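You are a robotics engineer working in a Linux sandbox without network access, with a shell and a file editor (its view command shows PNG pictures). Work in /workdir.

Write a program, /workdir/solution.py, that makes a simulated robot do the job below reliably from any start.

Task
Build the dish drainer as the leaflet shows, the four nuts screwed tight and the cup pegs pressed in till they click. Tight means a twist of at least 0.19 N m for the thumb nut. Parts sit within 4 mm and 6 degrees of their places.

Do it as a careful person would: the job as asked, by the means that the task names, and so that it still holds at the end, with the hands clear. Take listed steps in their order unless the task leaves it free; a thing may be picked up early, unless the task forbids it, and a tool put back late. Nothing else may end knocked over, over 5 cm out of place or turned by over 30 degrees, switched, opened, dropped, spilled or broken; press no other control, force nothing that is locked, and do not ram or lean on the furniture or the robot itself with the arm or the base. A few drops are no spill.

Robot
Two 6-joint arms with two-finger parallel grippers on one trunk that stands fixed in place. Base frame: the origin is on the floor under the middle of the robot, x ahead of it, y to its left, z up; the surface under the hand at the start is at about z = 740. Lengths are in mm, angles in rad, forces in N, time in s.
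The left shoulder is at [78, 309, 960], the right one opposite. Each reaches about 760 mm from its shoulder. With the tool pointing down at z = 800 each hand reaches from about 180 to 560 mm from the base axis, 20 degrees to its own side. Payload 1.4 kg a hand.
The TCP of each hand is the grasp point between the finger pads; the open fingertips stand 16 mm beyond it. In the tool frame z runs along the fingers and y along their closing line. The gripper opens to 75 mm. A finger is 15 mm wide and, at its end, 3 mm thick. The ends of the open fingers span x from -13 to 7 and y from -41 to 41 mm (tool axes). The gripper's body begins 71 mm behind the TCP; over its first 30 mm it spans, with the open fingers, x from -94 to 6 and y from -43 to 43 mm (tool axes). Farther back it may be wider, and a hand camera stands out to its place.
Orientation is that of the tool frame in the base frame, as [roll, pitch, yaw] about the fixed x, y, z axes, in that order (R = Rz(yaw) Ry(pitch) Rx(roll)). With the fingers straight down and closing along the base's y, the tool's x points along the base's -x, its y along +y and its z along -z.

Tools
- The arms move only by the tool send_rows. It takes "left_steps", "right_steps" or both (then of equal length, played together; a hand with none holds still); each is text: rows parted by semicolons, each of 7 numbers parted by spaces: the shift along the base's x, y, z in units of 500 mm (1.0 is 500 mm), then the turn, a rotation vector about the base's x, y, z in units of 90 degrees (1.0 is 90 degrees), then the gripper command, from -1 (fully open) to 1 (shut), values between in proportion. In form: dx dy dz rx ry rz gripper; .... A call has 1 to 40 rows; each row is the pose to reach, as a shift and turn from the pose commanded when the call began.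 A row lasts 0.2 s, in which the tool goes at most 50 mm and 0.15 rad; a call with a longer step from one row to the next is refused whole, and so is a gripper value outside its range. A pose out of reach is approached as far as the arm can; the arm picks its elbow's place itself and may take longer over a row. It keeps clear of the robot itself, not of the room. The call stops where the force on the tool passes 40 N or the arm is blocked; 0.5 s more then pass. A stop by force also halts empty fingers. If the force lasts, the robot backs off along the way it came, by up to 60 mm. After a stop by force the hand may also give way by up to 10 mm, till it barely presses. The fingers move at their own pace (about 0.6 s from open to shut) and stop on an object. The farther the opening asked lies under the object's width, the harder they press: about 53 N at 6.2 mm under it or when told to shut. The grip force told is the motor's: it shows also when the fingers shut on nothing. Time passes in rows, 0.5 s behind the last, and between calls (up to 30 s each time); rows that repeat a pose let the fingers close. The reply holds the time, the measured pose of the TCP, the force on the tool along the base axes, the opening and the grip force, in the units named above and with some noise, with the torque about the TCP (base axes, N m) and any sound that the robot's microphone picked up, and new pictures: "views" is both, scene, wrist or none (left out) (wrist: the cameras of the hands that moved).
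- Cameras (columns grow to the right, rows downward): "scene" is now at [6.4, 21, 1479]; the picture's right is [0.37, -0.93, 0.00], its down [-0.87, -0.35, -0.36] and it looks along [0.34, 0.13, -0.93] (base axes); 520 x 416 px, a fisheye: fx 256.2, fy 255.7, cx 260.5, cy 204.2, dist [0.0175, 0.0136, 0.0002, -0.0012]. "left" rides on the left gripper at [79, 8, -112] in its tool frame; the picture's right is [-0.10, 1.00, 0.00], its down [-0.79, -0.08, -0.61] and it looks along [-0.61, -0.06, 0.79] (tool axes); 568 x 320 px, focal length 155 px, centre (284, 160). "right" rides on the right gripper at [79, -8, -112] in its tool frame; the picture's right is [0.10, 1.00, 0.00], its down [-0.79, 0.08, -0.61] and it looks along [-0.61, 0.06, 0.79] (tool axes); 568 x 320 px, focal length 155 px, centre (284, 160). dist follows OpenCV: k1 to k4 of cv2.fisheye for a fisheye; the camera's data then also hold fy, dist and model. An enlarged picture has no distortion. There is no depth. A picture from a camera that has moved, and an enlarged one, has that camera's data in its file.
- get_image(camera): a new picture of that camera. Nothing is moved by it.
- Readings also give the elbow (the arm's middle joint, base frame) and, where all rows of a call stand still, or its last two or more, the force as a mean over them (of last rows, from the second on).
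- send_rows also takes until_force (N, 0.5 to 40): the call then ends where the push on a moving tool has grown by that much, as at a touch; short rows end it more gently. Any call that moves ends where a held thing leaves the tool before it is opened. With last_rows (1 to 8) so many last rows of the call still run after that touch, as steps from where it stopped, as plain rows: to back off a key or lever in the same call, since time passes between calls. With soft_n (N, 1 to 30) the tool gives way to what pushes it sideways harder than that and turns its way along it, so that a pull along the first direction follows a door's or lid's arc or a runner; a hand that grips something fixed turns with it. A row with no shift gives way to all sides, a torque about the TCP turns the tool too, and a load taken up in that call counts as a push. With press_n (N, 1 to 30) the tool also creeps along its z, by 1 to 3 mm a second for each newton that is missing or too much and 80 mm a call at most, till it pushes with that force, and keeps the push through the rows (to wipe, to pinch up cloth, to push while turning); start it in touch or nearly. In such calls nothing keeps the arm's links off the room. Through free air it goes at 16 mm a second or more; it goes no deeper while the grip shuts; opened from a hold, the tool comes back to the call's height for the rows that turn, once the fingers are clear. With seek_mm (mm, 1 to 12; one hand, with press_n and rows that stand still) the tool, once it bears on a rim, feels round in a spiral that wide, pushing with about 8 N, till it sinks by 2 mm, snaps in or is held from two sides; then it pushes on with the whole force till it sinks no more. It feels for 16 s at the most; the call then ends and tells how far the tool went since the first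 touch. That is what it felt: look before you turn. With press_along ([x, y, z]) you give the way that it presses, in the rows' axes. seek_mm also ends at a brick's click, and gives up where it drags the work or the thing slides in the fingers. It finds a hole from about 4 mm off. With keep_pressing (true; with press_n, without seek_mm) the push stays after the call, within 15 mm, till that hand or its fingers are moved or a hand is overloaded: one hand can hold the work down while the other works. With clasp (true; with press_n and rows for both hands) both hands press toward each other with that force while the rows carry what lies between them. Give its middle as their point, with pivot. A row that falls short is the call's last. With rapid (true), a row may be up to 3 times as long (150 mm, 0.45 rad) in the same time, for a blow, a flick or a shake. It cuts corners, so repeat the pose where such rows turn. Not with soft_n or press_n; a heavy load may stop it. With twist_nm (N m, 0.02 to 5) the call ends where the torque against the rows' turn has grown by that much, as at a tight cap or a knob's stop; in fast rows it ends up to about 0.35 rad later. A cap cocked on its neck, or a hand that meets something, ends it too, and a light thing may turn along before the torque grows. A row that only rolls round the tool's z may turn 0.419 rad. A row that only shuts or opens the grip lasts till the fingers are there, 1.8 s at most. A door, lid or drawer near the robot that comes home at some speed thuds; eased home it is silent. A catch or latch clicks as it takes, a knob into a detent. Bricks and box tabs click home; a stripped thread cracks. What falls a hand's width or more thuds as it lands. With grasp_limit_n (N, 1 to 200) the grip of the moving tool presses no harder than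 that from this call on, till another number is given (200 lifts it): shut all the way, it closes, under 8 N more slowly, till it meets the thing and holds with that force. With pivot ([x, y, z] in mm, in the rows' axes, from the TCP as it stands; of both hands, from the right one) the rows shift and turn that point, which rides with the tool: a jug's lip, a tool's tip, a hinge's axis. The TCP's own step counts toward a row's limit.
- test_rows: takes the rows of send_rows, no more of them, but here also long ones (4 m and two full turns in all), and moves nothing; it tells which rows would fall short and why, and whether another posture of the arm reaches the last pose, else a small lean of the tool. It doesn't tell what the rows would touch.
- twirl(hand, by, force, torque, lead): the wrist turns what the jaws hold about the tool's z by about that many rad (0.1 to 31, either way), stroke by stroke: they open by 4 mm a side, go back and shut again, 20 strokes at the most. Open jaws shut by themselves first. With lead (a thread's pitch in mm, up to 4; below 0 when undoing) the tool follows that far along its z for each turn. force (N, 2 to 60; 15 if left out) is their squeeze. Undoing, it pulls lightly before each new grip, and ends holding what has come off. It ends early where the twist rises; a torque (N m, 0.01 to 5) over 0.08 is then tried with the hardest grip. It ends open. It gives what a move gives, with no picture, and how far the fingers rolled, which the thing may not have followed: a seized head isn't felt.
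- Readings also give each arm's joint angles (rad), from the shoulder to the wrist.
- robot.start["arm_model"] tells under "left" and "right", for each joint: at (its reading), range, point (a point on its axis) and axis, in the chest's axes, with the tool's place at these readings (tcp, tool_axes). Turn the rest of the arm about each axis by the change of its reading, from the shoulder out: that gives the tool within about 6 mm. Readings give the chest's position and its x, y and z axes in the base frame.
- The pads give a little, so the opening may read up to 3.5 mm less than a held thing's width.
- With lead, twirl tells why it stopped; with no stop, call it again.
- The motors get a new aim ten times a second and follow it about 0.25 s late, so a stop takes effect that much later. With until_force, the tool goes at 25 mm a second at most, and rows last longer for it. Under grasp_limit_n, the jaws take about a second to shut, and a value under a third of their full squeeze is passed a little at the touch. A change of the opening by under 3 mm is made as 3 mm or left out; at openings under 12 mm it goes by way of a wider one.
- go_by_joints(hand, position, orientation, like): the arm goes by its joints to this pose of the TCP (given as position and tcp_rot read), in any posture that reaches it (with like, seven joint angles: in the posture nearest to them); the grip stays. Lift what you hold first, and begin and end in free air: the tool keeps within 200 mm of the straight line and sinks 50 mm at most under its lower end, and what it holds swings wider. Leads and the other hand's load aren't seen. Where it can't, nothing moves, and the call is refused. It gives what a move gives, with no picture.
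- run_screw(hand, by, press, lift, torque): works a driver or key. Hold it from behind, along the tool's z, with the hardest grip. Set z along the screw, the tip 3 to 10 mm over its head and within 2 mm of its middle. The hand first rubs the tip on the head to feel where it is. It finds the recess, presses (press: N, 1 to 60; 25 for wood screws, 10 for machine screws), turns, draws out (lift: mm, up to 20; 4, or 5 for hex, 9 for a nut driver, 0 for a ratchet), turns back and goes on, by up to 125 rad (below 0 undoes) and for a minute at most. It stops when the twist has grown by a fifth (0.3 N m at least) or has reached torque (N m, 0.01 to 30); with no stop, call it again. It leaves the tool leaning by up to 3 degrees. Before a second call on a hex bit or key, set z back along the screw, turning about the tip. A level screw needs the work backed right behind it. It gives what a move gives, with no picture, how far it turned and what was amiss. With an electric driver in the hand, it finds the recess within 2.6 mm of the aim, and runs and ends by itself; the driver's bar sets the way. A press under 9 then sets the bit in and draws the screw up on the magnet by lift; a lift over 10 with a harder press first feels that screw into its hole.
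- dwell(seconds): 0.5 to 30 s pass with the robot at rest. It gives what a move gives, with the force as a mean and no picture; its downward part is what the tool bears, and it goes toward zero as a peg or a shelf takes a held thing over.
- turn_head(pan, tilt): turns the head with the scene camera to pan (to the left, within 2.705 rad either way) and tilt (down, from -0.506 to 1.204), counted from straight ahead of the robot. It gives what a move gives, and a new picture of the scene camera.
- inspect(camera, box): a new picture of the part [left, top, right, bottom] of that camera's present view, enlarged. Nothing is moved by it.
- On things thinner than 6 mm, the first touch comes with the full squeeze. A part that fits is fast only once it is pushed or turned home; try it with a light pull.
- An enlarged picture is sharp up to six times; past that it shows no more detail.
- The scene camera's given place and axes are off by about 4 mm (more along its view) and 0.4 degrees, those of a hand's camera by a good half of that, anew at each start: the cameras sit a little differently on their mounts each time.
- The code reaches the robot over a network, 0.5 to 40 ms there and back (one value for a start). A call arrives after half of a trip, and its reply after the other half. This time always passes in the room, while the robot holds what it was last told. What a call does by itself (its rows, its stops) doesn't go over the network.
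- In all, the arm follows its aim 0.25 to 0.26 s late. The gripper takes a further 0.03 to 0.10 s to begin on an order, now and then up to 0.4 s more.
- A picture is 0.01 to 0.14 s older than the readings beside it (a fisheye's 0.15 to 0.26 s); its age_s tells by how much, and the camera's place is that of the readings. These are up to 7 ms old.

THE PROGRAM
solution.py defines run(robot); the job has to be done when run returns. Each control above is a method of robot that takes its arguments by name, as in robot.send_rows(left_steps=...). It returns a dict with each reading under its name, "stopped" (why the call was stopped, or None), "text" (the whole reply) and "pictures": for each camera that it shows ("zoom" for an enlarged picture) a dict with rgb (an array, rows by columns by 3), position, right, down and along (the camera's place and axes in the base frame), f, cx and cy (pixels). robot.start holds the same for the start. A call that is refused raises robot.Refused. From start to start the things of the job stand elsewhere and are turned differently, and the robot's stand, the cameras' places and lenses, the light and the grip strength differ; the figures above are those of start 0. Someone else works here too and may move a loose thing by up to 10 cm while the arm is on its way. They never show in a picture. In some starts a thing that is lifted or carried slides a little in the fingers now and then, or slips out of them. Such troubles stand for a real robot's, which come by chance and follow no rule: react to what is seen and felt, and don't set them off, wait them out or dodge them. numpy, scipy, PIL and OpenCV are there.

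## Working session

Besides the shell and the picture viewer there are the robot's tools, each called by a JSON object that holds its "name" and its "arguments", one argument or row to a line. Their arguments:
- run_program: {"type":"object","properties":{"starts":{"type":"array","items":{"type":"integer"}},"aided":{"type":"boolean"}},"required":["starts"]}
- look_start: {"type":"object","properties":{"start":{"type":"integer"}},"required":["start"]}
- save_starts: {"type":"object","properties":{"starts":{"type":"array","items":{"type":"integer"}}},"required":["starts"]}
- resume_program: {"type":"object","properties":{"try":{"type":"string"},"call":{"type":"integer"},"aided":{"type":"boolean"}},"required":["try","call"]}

Start 0 reads:
t: 0.0
left_position: [274.3, 440.2, 976.3]
left_tcp_rot: [3.133, 0.0, -3.14]
left_contact_force: [0.2, 1.1, -0.3]
left_torque: [0.02, 0.03, 0.01]
left_opening: 75.1
left_finger_force: 0.1
left_joint angles: [-0.494, 0.08, 0.0, 1.756, 1.302, 1.578, -0.49]
left_elbow: [96.1, 320.0, 1223.1]
right_position: [244.4, -480.9, 1012.5]
right_tcp_rot: [-3.131, 0.0, 3.138]
right_contact_force: [0.4, -1.5, -0.4]
right_torque: [-0.03, 0.03, -0.01]
right_opening: 75.1
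right_finger_force: 0.0
right_joint angles: [-0.667, 0.073, 0.0, 1.62, 1.442, 1.578, -0.661]
right_elbow: [91.1, -324.1, 1223.0]
chest position: [0.2, 0.2, 960.1]
chest axes: [[1.0, 0.0, 0.0], [0.0, 1.0, 0.0], [0.0, 0.0, 1.0]]
head pan, tilt: [0.38, 1.201]
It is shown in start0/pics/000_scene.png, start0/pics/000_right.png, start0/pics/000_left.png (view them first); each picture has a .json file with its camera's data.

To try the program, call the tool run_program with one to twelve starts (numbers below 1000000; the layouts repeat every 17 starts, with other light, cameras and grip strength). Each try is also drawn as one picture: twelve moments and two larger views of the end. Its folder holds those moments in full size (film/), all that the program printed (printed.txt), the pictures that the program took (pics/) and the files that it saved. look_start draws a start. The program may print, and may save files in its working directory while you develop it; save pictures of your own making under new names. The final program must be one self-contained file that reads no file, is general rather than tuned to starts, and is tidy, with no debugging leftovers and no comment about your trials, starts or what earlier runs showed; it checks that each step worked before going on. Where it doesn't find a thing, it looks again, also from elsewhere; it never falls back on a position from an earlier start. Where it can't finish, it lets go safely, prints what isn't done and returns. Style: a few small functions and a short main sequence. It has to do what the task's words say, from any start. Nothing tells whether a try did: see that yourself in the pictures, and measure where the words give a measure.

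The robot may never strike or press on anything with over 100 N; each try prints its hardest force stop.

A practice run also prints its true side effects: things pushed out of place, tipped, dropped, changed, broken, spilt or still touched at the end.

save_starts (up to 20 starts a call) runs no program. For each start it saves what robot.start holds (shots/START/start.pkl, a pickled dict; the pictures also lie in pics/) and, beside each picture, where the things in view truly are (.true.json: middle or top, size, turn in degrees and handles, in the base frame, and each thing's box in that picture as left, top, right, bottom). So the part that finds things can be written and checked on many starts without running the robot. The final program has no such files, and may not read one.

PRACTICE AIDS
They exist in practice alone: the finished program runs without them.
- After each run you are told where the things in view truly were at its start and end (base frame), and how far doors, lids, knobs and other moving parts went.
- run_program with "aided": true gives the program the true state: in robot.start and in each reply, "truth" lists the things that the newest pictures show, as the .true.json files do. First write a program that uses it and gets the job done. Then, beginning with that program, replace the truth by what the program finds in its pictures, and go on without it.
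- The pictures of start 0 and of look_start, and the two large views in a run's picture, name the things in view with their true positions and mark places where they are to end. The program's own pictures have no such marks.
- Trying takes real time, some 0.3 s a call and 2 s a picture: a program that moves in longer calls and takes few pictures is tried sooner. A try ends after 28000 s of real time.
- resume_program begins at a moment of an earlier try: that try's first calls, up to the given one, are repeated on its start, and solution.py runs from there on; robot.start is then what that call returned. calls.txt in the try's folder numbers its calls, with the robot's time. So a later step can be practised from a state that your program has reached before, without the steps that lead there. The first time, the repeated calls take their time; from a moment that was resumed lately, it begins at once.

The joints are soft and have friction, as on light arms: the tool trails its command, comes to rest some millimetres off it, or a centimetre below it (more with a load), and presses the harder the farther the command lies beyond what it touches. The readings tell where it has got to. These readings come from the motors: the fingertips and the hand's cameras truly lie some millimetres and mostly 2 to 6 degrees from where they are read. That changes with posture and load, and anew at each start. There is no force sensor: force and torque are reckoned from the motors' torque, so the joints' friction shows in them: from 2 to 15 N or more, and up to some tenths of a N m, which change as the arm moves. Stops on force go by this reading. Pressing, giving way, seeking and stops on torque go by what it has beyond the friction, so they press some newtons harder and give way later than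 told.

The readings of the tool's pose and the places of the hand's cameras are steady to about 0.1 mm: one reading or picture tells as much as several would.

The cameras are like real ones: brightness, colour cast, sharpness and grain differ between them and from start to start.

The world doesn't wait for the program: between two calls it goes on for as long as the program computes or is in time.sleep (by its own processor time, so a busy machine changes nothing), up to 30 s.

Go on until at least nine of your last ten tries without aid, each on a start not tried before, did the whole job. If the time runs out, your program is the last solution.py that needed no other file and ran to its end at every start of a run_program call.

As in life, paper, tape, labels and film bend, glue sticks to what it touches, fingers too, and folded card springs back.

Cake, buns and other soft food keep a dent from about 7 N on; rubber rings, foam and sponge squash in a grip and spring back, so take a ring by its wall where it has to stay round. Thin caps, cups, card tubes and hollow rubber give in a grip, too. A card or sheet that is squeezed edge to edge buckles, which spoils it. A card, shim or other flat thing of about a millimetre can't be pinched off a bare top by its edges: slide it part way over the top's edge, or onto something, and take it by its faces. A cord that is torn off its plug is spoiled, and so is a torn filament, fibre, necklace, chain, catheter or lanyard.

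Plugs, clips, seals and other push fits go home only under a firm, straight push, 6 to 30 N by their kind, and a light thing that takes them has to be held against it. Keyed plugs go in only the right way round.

```bash
cd /workdir; ls -laR . | head -60; nproc; free -g; python3 -c "import cv2, scipy, numpy; print(cv2.__version__, scipy.__version__, numpy.__version__)"; cat start0/pics/*.json
```

```text
.:
total 16
drwxr-xr-x  4 agent agent 4096 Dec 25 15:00 .
drwxr-xr-x 22 root  root  4096 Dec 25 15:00 ..
drwxr-xr-x  2 agent agent 4096 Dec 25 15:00 pics
drwxr-xr-x  3 agent agent 4096 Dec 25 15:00 start0

./pics:
total 8
drwxr-xr-x 2 agent agent 4096 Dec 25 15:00 .
drwxr-xr-x 4 agent agent 4096 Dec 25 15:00 ..

./start0:
total 12
drwxr-xr-x 3 agent agent 4096 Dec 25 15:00 .
drwxr-xr-x 4 agent agent 4096 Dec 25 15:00 ..
drwxr-xr-x 2 agent agent 4096 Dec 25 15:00 pics

./start0/pics:
total 848
drwxr-xr-x 2 agent agent   4096 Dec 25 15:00 .
drwxr-xr-x 3 agent agent   4096 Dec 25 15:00 ..
-rw-r--r-- 1 agent agent    197 Jan  1  1970 000_left.json
-rw-r--r-- 1 agent agent 249936 Jan  1  1970 000_left.png
-rw-r--r-- 1 agent agent    196 Jan  1  1970 000_right.json
-rw-r--r-- 1 agent agent 259458 Jan  1  1970 000_right.png
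-rw-r--r-- 1 agent agent    268 Jan  1  1970 000_scene.json
-rw-r--r-- 1 agent agent 329174 Jan  1  1970 000_scene.png
2
               total        used        free      shared  buff/cache   available
Mem:               3           0           3           0           0           3
Swap:              0           0           0
4.12.0 1.16.1 2.3.5
{"position": [195.5, 447.7, 1088.6], "right": [0.0961, 0.9954, 0.0077], "down": [0.7871, -0.0807, 0.6115], "along": [0.6093, -0.0526, -0.7912], "f": 155.3, "cx": 284.0, "cy": 160.0, "age_s": 0.028}{"position": [165.1, -487.4, 1124.2], "right": [-0.0923, 0.9957, -0.0099], "down": [0.787, 0.079, 0.6119], "along": [0.6101, 0.0487, -0.7909], "f": 155.3, "cx": 284.0, "cy": 160.0, "age_s": 0.044}{"position": [6.4, 21.0, 1479.0], "right": [0.3721, -0.9282, 0.0], "down": [-0.8651, -0.3468, -0.3624], "along": [0.3363, 0.1348, -0.932], "f": 256.2, "cx": 260.5, "cy": 204.2, "fy": 255.7, "dist": [0.0175, 0.0136, 0.0002, -0.0012], "model": "fisheye", "age_s": 0.216}
```

View /workdir/start0/pics/000_scene.png

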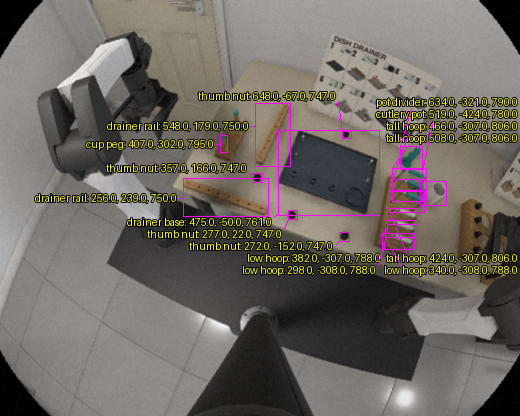

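View /workdir/start0/pics/000_right.png

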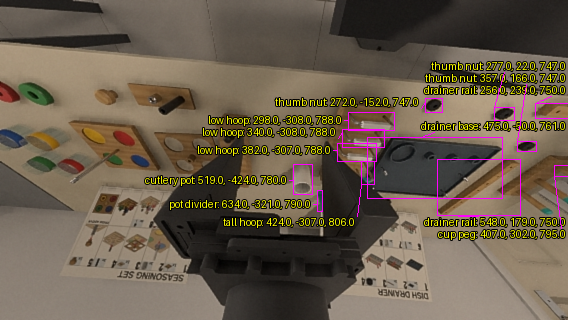

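View /workdir/start0/pics/000_left.png

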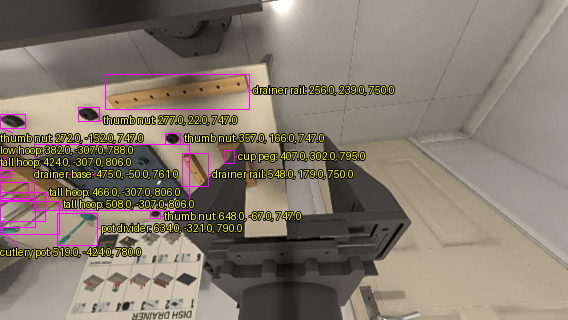

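{"name": "save_starts", "arguments": {
  "starts": [0,1,2,3,4,5,6,7,8,9,10,11,12,13,14,15,16]
}}

```text
shots/0: start.pkl, pics/000_scene.true.json, pics/000_right.true.json, pics/000_left.true.json
shots/1: start.pkl, pics/000_scene.true.json, pics/000_right.true.json, pics/000_left.true.json
shots/2: start.pkl, pics/000_scene.true.json, pics/000_right.true.json, pics/000_left.true.json
shots/3: start.pkl, pics/000_scene.true.json, pics/000_right.true.json, pics/000_left.true.json
shots/4: start.pkl, pics/000_scene.true.json, pics/000_right.true.json, pics/000_left.true.json
shots/5: start.pkl, pics/000_scene.true.json, pics/000_right.true.json, pics/000_left.true.json
shots/6: start.pkl, pics/000_scene.true.json, pics/000_right.true.json, pics/000_left.true.json
shots/7: start.pkl, pics/000_scene.true.json, pics/000_right.true.json, pics/000_left.true.json
shots/8: start.pkl, pics/000_scene.true.json, pics/000_right.true.json, pics/000_left.true.json
shots/9: start.pkl, pics/000_scene.true.json, pics/000_right.true.json, pics/000_left.true.json
shots/10: start.pkl, pics/000_scene.true.json, pics/000_right.true.json, pics/000_left.true.json
shots/11: start.pkl, pics/000_scene.true.json, pics/000_right.true.json, pics/000_left.true.json
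shots/12: start.pkl, pics/000_scene.true.json, pics/000_right.true.json, pics/000_left.true.json
shots/13: start.pkl, pics/000_scene.true.json, pics/000_right.true.json, pics/000_left.true.json
shots/14: start.pkl, pics/000_scene.true.json, pics/000_right.true.json, pics/000_left.true.json
shots/15: start.pkl, pics/000_scene.true.json, pics/000_right.true.json, pics/000_left.true.json
shots/16: start.pkl, pics/000_scene.true.json, pics/000_right.true.json, pics/000_left.true.json
```

{"name": "look_start", "arguments": {
  "start": 1
}}

```text
t: 0.0
left_position: [271.1, 36.2, 978.1]
left_tcp_rot: [-3.14, 0.003, 3.138]
left_contact_force: [-0.4, 0.0, -0.1]
left_torque: [0.0, -0.02, 0.01]
left_opening: 74.9
left_finger_force: 0.1
left_joint angles: [0.803, 0.365, 0.0, 1.4, 1.374, 1.573, 0.799]
left_elbow: [139.0, 218.2, 1206.9]
right_position: [207.0, -517.4, 977.9]
right_tcp_rot: [-3.135, -0.004, 3.14]
right_contact_force: [0.4, -0.9, 0.1]
right_torque: [0.0, -0.01, 0.02]
right_opening: 74.9
right_finger_force: 0.1
right_joint angles: [-0.846, 0.063, 0.0, 1.77, 1.306, 1.578, -0.845]
right_elbow: [84.1, -327.1, 1222.8]
chest position: [0.0, 0.1, 959.9]
chest axes: [[1.0, 0.0, 0.0], [0.0, 1.0, 0.0], [0.0, 0.0, 1.0]]
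head pan, tilt: [0.208, 1.107]
pictures: runs/002_start1/pics/000_scene.png, runs/002_start1/pics/000_right.png, runs/002_start1/pics/000_left.png
```

```bash
cd /workdir; ls shots/0 shots/0/pics; cat shots/0/pics/000_scene.true.json; echo; python3 -c "
import pickle
s=pickle.load(open('shots/0/start.pkl','rb'))
for k,v in s.items():
    if k=='pictures':
        for c,p in v.items(): print(c,{a:(b.shape if a=='rgb' else b) for a,b in p.items()})
    else: print(k,':',v)
"
```

```text
shots/0:
pics
start.pkl

shots/0/pics:
000_left.json
000_left.png
000_left.true.json
000_right.json
000_right.png
000_right.true.json
000_scene.json
000_scene.png
000_scene.true.json
{"time_s": 0.0, "things": [{"name": "drainer base", "centre": [475.0, -50.0, 761.0], "size": [300.0, 220.0, 41.0], "yaw": -90.0, "tilt": 0, "foot_top_z": [740.0, 781.0], "box": [278, 130, 379, 215]}, {"name": "drainer rail", "centre": [548.0, 179.0, 750.0], "size": [280.0, 24.0, 20.0], "yaw": 0.0, "tilt": 0, "foot_top_z": [740.0, 760.0], "box": [255, 103, 290, 166]}, {"name": "drainer rail", "centre": [256.0, 239.0, 750.0], "size": [280.0, 24.0, 20.0], "yaw": 91.0, "tilt": 0, "foot_top_z": [740.0, 760.0], "box": [183, 178, 268, 216]}, {"name": "tall hoop", "centre": [508.0, -307.0, 806.0], "size": [12.0, 88.0, 122.0], "yaw": 0.0, "tilt": 0, "foot_top_z": [745.0, 867.0], "box": [392, 168, 426, 190]}, {"name": "tall hoop", "centre": [466.0, -307.0, 806.0], "size": [12.0, 88.0, 122.0], "yaw": 0.0, "tilt": 0, "foot_top_z": [745.0, 867.0], "box": [392, 179, 426, 201]}, {"name": "tall hoop", "centre": [424.0, -307.0, 806.0], "size": [12.0, 88.0, 122.0], "yaw": 0.0, "tilt": 0, "foot_top_z": [745.0, 867.0], "box": [389, 191, 424, 212]}, {"name": "low hoop", "centre": [382.0, -307.0, 788.0], "size": [12.0, 88.0, 87.0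], "yaw": 0.0, "tilt": 0, "foot_top_z": [745.0, 832.0], "box": [387, 208, 417, 224]}, {"name": "low hoop", "centre": [340.0, -308.0, 788.0], "size": [12.0, 88.0, 87.0], "yaw": 0.0, "tilt": 0, "foot_top_z": [745.0, 832.0], "box": [385, 220, 415, 237]}, {"name": "low hoop", "centre": [298.0, -308.0, 788.0], "size": [12.0, 88.0, 87.0], "yaw": 0.0, "tilt": 0, "foot_top_z": [745.0, 832.0], "box": [382, 233, 414, 249]}, {"name": "cutlery pot", "centre": [519.0, -424.0, 780.0], "size": [56.0, 56.0, 80.0], "yaw": -160.0, "tilt": 0, "foot_top_z": [740.0, 820.0], "box": [420, 181, 446, 205]}, {"name": "pot divider", "centre": [634.0, -321.0, 790.0], "size": [47.0, 47.0, 100.0], "yaw": 112.0, "tilt": 0, "foot_top_z": [740.0, 840.0], "box": [400, 146, 422, 169]}, {"name": "thumb nut", "centre": [648.0, -67.0, 747.0], "size": [26.0, 26.0, 14.0], "yaw": -29.0, "tilt": 0, "foot_top_z": [740.0, 754.0], "box": [342, 131, 351, 138]}, {"name": "thumb nut", "centre": [357.0, 166.0, 747.0], "size": [26.0, 26.0, 14.0], "yaw": 50.0, "tilt": 0, "foot_top_z": [740.0, 754.0], "box": [253, 173, 262, 182]}, {"name": "thumb nut", "centre": [277.0, 22.0, 747.0], "size": [26.0, 26.0, 14.0], "yaw": 33.0, "tilt": 0, "foot_top_z": [740.0, 754.0], "box": [288, 210, 297, 219]}, {"name": "thumb nut", "centre": [272.0, -152.0, 747.0], "size": [26.0, 26.0, 14.0], "yaw": 106.0, "tilt": 0, "foot_top_z": [740.0, 754.0], "box": [339, 232, 349, 241]}, {"name": "cup peg", "centre": [407.0, 302.0, 795.0], "size": [17.0, 17.0, 100.0], "yaw": -89.0, "tilt": 0, "foot_top_z": [745.0, 845.0], "box": [220, 135, 227, 152]}]}
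stopped : None
text : t: 0.0
left_position: [274.3, 440.2, 976.3]
left_tcp_rot: [3.133, 0.0, -3.14]
left_contact_force: [0.2, 1.1, -0.3]
left_torque: [0.02, 0.03, 0.01]
left_opening: 75.1
left_finger_force: 0.1
left_joint angles: [-0.494, 0.08, 0.0, 1.756, 1.302, 1.578, -0.49]
left_elbow: [96.1, 320.0, 1223.1]
right_position: [244.4, -480.9, 1012.5]
right_tcp_rot: [-3.131, 0.0, 3.138]
right_contact_force: [0.4, -1.5, -0.4]
right_torque: [-0.03, 0.03, -0.01]
right_opening: 75.1
right_finger_force: 0.0
right_joint angles: [-0.667, 0.073, 0.0, 1.62, 1.442, 1.578, -0.661]
right_elbow: [91.1, -324.1, 1223.0]
chest position: [0.2, 0.2, 960.1]
chest axes: [[1.0, 0.0, 0.0], [0.0, 1.0, 0.0], [0.0, 0.0, 1.0]]
head pan, tilt: [0.38, 1.201]
t : 0.0
left_position : [274.3, 440.2, 976.3]
left_tcp_rot : [3.133, 0.0, -3.14]
left_contact_force : [0.2, 1.1, -0.3]
left_torque : [0.02, 0.03, 0.01]
left_opening : 75.1
left_finger_force : 0.1
left_joint angles : [-0.494, 0.08, 0.0, 1.756, 1.302, 1.578, -0.49]
left_elbow : [96.1, 320.0, 1223.1]
right_position : [244.4, -480.9, 1012.5]
right_tcp_rot : [-3.131, 0.0, 3.138]
right_contact_force : [0.4, -1.5, -0.4]
right_torque : [-0.03, 0.03, -0.01]
right_opening : 75.1
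right_finger_force : 0.0
right_joint angles : [-0.667, 0.073, 0.0, 1.62, 1.442, 1.578, -0.661]
right_elbow : [91.1, -324.1, 1223.0]
chest position : [0.2, 0.2, 960.1]
chest axes : [[1.0, 0.0, 0.0], [0.0, 1.0, 0.0], [0.0, 0.0, 1.0]]
head pan, tilt : [0.38, 1.201]
scene {'position': array([   6.4,   21. , 1479. ]), 'right': array([ 0.3721, -0.9282,  0.    ]), 'down': array([-0.8651, -0.3468, -0.3624]), 'along': array([ 0.3363,  0.1348, -0.932 ]), 'f': 256.2, 'cx': 260.5, 'cy': 204.2, 'fy': 255.7, 'dist': array([ 0.0175,  0.0136,  0.0002, -0.0012]), 'model': 'fisheye', 'age_s': 0.216, 'rgb': (416, 520, 3)}
right {'position': array([ 165.1, -487.4, 1124.2]), 'right': array([-0.0923,  0.9957, -0.0099]), 'down': array([0.787 , 0.079 , 0.6119]), 'along': array([ 0.6101,  0.0487, -0.7909]), 'f': 155.3, 'cx': 284.0, 'cy': 160.0, 'age_s': 0.044, 'rgb': (320, 568, 3)}
left {'position': array([ 195.5,  447.7, 1088.6]), 'right': array([0.0961, 0.9954, 0.0077]), 'down': array([ 0.7871, -0.0807,  0.6115]), 'along': array([ 0.6093, -0.0526, -0.7912]), 'f': 155.3, 'cx': 284.0, 'cy': 160.0, 'age_s': 0.028, 'rgb': (320, 568, 3)}
arm_model : {'left': {'at': [-0.4934, 0.08046, 0.0, 1.7565, 1.30149, 1.57813, -0.49096], 'range': [[-2.58309, 3.01942], [-1.53589, 2.05949], [0.0, 0.0], [0.03491, 3.05433], [-1.53589, 1.53589], [0.03491, 3.10669], [-2.05949, 2.05949]], 'point': [[60.0, 300.0, -40.9], [77.6, 309.5, 0.0], [77.6, 309.5, 0.0], [96.3, 319.5, 263.1], [318.4, 439.0, 256.6], [353.4, 457.8, 182.7], [318.6, 439.4, 147.3]], 'axis': [[0.0, 0.0, -1.0], [-0.4737, 0.8807, 0.0], [0.0, 0.0, 0.0], [-0.4737, 0.8807, 0.0], [-0.4737, 0.8807, 0.0], [0.8807, 0.4737, 0.0032], [0.0006, -0.0079, 1.0]], 'slides': [False, False, False, False, False, False, False], 'tcp': [274.5, 440.3, 16.3], 'tool_axes': [[-1.0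, -0.0025, 0.0006], [-0.0025, 1.0, 0.0079], [-0.0006, 0.0079, -1.0]]}, 'right': {'at': [-0.66584, 0.07383, 0.0, 1.62019, 1.44129, 1.57848, -0.66183], 'range': [[-2.58309, 3.01942], [-1.53589, 2.05949], [0.0, 0.0], [0.03491, 3.05433], [-1.53589, 1.53589], [0.03491, 3.10669], [-2.05949, 2.05949]], 'point': [[60.0, -300.0, -40.9], [75.7, -312.3, 0.0], [75.7, -312.3, 0.0], [91.0, -324.4, 263.3], [288.1, -479.1, 292.7], [319.5, -503.8, 219.0], [288.4, -479.8, 183.4]], 'axis': [[0.0, 0.0, 1.0], [0.6177, 0.7864, 0.0], [0.0, 0.0, 0.0], [0.6177, 0.7864, 0.0], [0.6177, 0.7864, 0.0], [-0.7864, 0.6177, -0.0064], [0.0002, -0.01, -1.0]], 'slides': [False, False, False, False, False, False, False], 'tcp': [244.4, -480.9, 52.4], 'tool_axes': [[-1.0, 0.0041, -0.0003], [0.0041, 0.9999, -0.01], [0.0002, -0.01, -1.0]]}}
```

View /workdir/runs/002_start1/pics/000_scene.png

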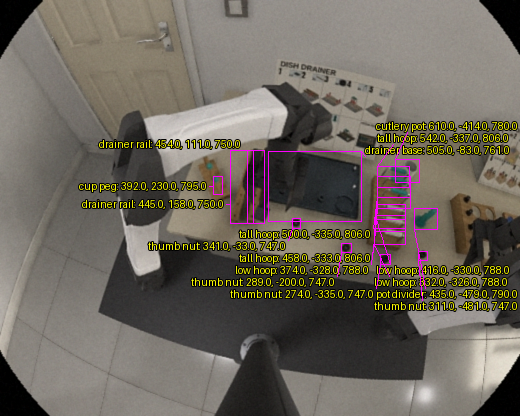

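```bash
cd /workdir; cat > solution.py <<'EOF'
import numpy as np, pickle
from PIL import Image
def run(robot):
    print(robot.start.keys())
    print(robot.start.get('truth'))
    def z(box,name):
        r=robot.inspect(camera='scene',box=box)
        p=r['pictures']['zoom']
        print(name,{k:(v.shape if k=='rgb' else v) for k,v in p.items()})
    z([315,25,455,130],'leaf')
    z([320,30,390,85],'leaf1')
    z([375,45,445,100],'leaf2')
    z([320,60,390,115],'leaf3')
    z([375,75,445,130],'leaf4')
    z([270,120,390,220],'base')
    z([370,135,460,255],'hoops')
    z([175,95,300,225],'rails')
    z([205,100,255,165],'pegs')
    r=robot.turn_head(pan=0.0,tilt=0.75)
    print(r['text'])
EOF
```

```text
(no output)
```

{"name": "run_program", "arguments": {
  "starts": [0],
  "aided": true
}}

```text
start 0: the program ran to its end; ended at 2 s after 10 calls; force stops 0; side effects: none; picture: runs/003_start0/film.png
truly, at the start (base frame, mm): drainer base middle [475.0, -50.0, 761.0], turned -90.0 degrees; drainer rail middle [548.0, 179.0, 750.0], turned 0.0 degrees; drainer rail middle [256.0, 239.0, 750.0], turned 91.0 degrees; tall hoop middle [508.0, -307.0, 806.0], turned 0.0 degrees; tall hoop middle [466.0, -307.0, 806.0], turned 0.0 degrees; tall hoop middle [424.0, -307.0, 806.0], turned 0.0 degrees; low hoop middle [382.0, -307.0, 788.0], turned 0.0 degrees; low hoop middle [340.0, -308.0, 788.0], turned 0.0 degrees; low hoop middle [298.0, -308.0, 788.0], turned 0.0 degrees; cutlery pot middle [519.0, -424.0, 780.0], turned -160.0 degrees; pot divider middle [634.0, -321.0, 790.0], turned 112.0 degrees; thumb nut middle [648.0, -67.0, 747.0], turned -29.0 degrees; thumb nut middle [357.0, 166.0, 747.0], turned 50.0 degrees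; thumb nut middle [277.0, 22.0, 747.0], turned 33.0 degrees; thumb nut middle [272.0, -152.0, 747.0], turned 106.0 degrees; cup peg middle [407.0, 302.0, 795.0], turned -89.0 degrees
truly, at the end (base frame, mm): drainer base middle [475.0, -50.0, 761.0], turned -90.0 degrees; drainer rail middle [548.0, 179.0, 750.0], turned 0.0 degrees; drainer rail middle [256.0, 239.0, 750.0], turned 91.0 degrees; tall hoop middle [508.0, -307.0, 806.0], turned 0.0 degrees; tall hoop middle [466.0, -307.0, 806.0], turned 0.0 degrees; tall hoop middle [424.0, -307.0, 806.0], turned 0.0 degrees; low hoop middle [382.0, -307.0, 788.0], turned 0.0 degrees; low hoop middle [340.0, -308.0, 788.0], turned 0.0 degrees; low hoop middle [298.0, -308.0, 788.0], turned 0.0 degrees; cutlery pot middle [519.0, -424.0, 780.0], turned -160.0 degrees; pot divider middle [634.0, -321.0, 790.0], turned 112.0 degrees; thumb nut middle [648.0, -67.0, 747.0], turned -29.0 degrees; thumb nut middle [357.0, 166.0, 747.0], turned 50.0 degrees; thumb nut middle [277.0, 22.0, 747.0], turned 33.0 degrees; thumb nut middle [272.0, -152.0, 747.0], turned 106.0 degrees; cup peg middle [407.0, 302.0, 795.0], turned -89.0 degrees
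ght': array([ 0.3721, -0.9282,  0.    ]), 'down': array([-0.8651, -0.3468, -0.3624]), 'along': array([ 0.3363,  0.1348, -0.932 ]), 'f': 1026.4, 'cx': -519.2, 'cy': 945.4, 'age_s': 0.206, 'rgb': (520, 520, 3)}
leaf3 {'position': array([   6.4,   21. , 1479. ]), 'right': array([ 0.3721, -0.9282,  0.    ]), 'down': array([-0.8651, -0.3468, -0.3624]), 'along': array([ 0.3363,  0.1348, -0.932 ]), 'f': 1398.5, 'cx': -344.1, 'cy': 1000.3, 'age_s': 0.202, 'rgb': (520, 520, 3)}
leaf4 {'position': array([   6.4,   21. , 1479. ]), 'right': array([ 0.3721, -0.9282,  0.    ]), 'down': array([-0.8651, -0.3468, -0.3624]), 'along': array([ 0.3363,  0.1348, -0.932 ]), 'f': 1119.9, 'cx': -550.0, 'cy': 813.7, 'age_s': 0.199, 'rgb': (520, 520, 3)}
base {'position': array([   6.4,   21. , 1479. ]), 'right': array([ 0.3721, -0.9282,  0.    ]), 'down': array([-0.8651, -0.3468, -0.3624]), 'along': array([ 0.3363,  0.1348, -0.932 ]), 'f': 973.5, 'cx': -36.6, 'cy': 408.2, 'age_s': 0.195, 'rgb': (520, 520, 3)}
hoops {'position': array([   6.4,   21. , 1479. ]), 'right': array([ 0.3721, -0.9282,  0.    ]), 'down': array([-0.8651, -0.3468, -0.3624]), 'along': array([ 0.3363,  0.1348, -0.932 ]), 'f': 873.7, 'cx': -372.4, 'cy': 301.5, 'age_s': 0.192, 'rgb': (520, 520, 3)}
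rails {'position': array([   6.4,   21. , 1479. ]), 'right': array([ 0.3721, -0.9282,  0.    ]), 'down': array([-0.8651, -0.3468, -0.3624]), 'along': array([ 0.3363,  0.1348, -0.932 ]), 'f': 936.4, 'cx': 354.9, 'cy': 440.6, 'age_s': 0.189, 'rgb': (520, 520, 3)}
pegs {'position': array([   6.4,   21. , 1479. ]), 'right': array([ 0.3721, -0.9282,  0.    ]), 'down': array([-0.8651, -0.3468, -0.3624]), 'along': array([ 0.3363,  0.1348, -0.932 ]), 'f': 1841.8, 'cx': 493.5, 'cy': 804.2, 'age_s': 0.219, 'rgb': (520, 520, 3)}
t: 1.6
left_position: [274.3, 440.2, 976.3]
left_tcp_rot: [3.133, 0.0, -3.14]
left_contact_force: [0.3, 0.6, -0.3]
left_torque: [0.01, 0.01, -0.01]
left_opening: 75.1
left_finger_force: 0.0
left_joint angles: [-0.494, 0.08, 0.0, 1.756, 1.302, 1.578, -0.49]
left_elbow: [96.1, 320.0, 1223.1]
right_position: [244.4, -481.0, 1012.5]
right_tcp_rot: [-3.131, 0.0, 3.138]
right_contact_force: [-0.3, -1.0, 0.5]
right_torque: [-0.03, 0.01, 0.01]
right_opening: 75.1
right_finger_force: 0.1
right_joint angles: [-0.667, 0.073, 0.0, 1.62, 1.442, 1.58, -0.661]
right_elbow: [91.1, -324.1, 1223.0]
chest position: [0.2, 0.2, 960.1]
chest axes: [[1.0, 0.0, 0.0], [0.0, 1.0, 0.0], [0.0, 0.0, 1.0]]
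head pan, tilt: [0.0, 0.75]
```

```bash
cd /workdir; ls -R runs/003_start0; head -c 1500 runs/003_start0/printed.txt; cat runs/003_start0/calls.txt
```

```text
runs/003_start0:
calls.txt
film
film.png
pics
printed.txt
solution.py

runs/003_start0/film:
00_0s.png
01_0s.png
02_0s.png
03_2s.png
04_2s.png
05_2s.png
06_2s.png
07_2s.png
08_2s.png
09_2s.png
10_2s.png
11_2s.png

runs/003_start0/pics:
000_left.json
000_left.png
000_right.json
000_right.png
000_scene.json
000_scene.png
001_zoom.json
001_zoom.png
002_zoom.json
002_zoom.png
003_zoom.json
003_zoom.png
004_zoom.json
004_zoom.png
005_zoom.json
005_zoom.png
006_zoom.json
006_zoom.png
007_zoom.json
007_zoom.png
008_zoom.json
008_zoom.png
009_zoom.json
009_zoom.png
010_scene.json
010_scene.png
dict_keys(['stopped', 'text', 't', 'left_position', 'left_tcp_rot', 'left_contact_force', 'left_torque', 'left_opening', 'left_finger_force', 'left_joint angles', 'left_elbow', 'right_position', 'right_tcp_rot', 'right_contact_force', 'right_torque', 'right_opening', 'right_finger_force', 'right_joint angles', 'right_elbow', 'chest position', 'chest axes', 'head pan, tilt', 'truth', 'pictures', 'arm_model'])
[{'name': 'drainer base', 'centre': [475.0, -50.0, 761.0], 'size': [300.0, 220.0, 41.0], 'yaw': -90.0, 'tilt': 0, 'foot_top_z': [740.0, 781.0]}, {'name': 'drainer rail', 'centre': [548.0, 179.0, 750.0], 'size': [280.0, 24.0, 20.0], 'yaw': 0.0, 'tilt': 0, 'foot_top_z': [740.0, 760.0]}, {'name': 'drainer rail', 'centre': [256.0, 239.0, 750.0], 'size': [280.0, 24.0, 20.0], 'yaw': 91.0, 'tilt': 0, 'foot_top_z': [740.0, 760.0]}, {'name': 'tall hoop', 'centre': [508.0, -307.0, 806.0], 'size': [12.0, 88.0, 122.0], 'yaw': 0.0, 'tilt': 0, 'foot_top_z': [745.0, 867.0]}, {'name': 'tall hoop', 'centre': [466.0, -307.0, 806.0], 'size': [12.0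, 88.0, 122.0], 'yaw': 0.0, 'tilt': 0, 'foot_top_z': [745.0, 867.0]}, {'name': 'tall hoop', 'centre': [424.0, -307.0, 806.0], 'size': [12.0, 88.0, 122.0], 'yaw': 0.0, 'tilt': 0, 'foot_top_z': [745.0, 867.0]}, {'name': 'low hoop', 'centre': [382.0, -307.0, 788.0], 'size': [12.0, 88.0, 87.0], 'yaw': 0.0, 'tilt': 0, 'foot_top_z': [745.0, 832.0]}, {'name': 'low hoop', 'centre': [340.0, -308.0, 788.0], 'size': [12.0, 88.0, 87.0], 'yaw': 0.0, 'tilt': 0, 1 0.0 s inspect
2 0.1 s inspect
3 0.1 s inspect
4 0.1 s inspect
5 0.1 s inspect
6 0.2 s inspect
7 0.2 s inspect
8 0.2 s inspect
9 0.3 s inspect
10 1.6 s turn_head
```

View /workdir/runs/003_start0/film.png

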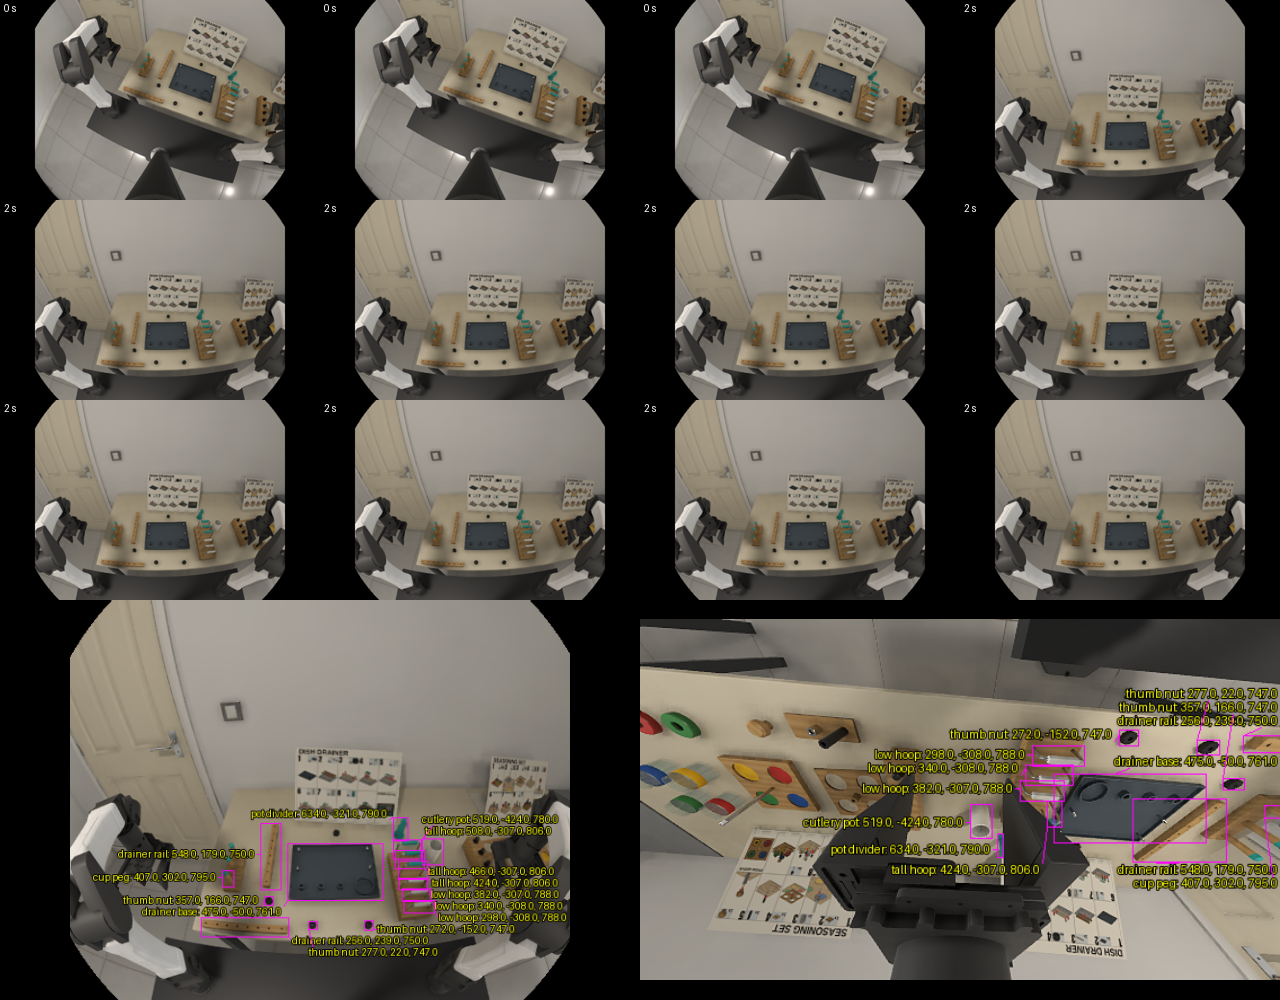

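```bash
cd /workdir; mkdir -p v; cat > mont.py <<'EOF'
import sys
from PIL import Image
def mont(out, files, cols=2, scale=1.0):
    ims=[Image.open(f).convert('RGB') for f in files]
    ims=[i.resize((int(i.width*scale),int(i.height*scale)),Image.LANCZOS) for i in ims]
    w=max(i.width for i in ims); h=max(i.height for i in ims)
    rows=(len(ims)+cols-1)//cols
    M=Image.new('RGB',(w*cols,h*rows))
    from PIL import ImageDraw
    d=ImageDraw.Draw(M)
    for k,i in enumerate(ims):
        M.paste(i,((k%cols)*w,(k//cols)*h))
        d.text(((k%cols)*w+2,(k//cols)*h+2),'/'.join(files[k].split('/')[-3:]),fill=(255,255,0))
    M.save(out)
if __name__=='__main__':
    mont(sys.argv[1],sys.argv[4:],int(sys.argv[2]),float(sys.argv[3]))
EOF
P=runs/003_start0/pics; python3 mont.py v/a.png 2 1.4 $P/002_zoom.png $P/003_zoom.png $P/004_zoom.png $P/005_zoom.png;  python3 mont.py v/b.png 2 1.4 $P/006_zoom.png $P/007_zoom.png $P/008_zoom.png $P/009_zoom.png; python3 mont.py v/c.png 1 2 $P/001_zoom.png
```

```text
(no output)
```

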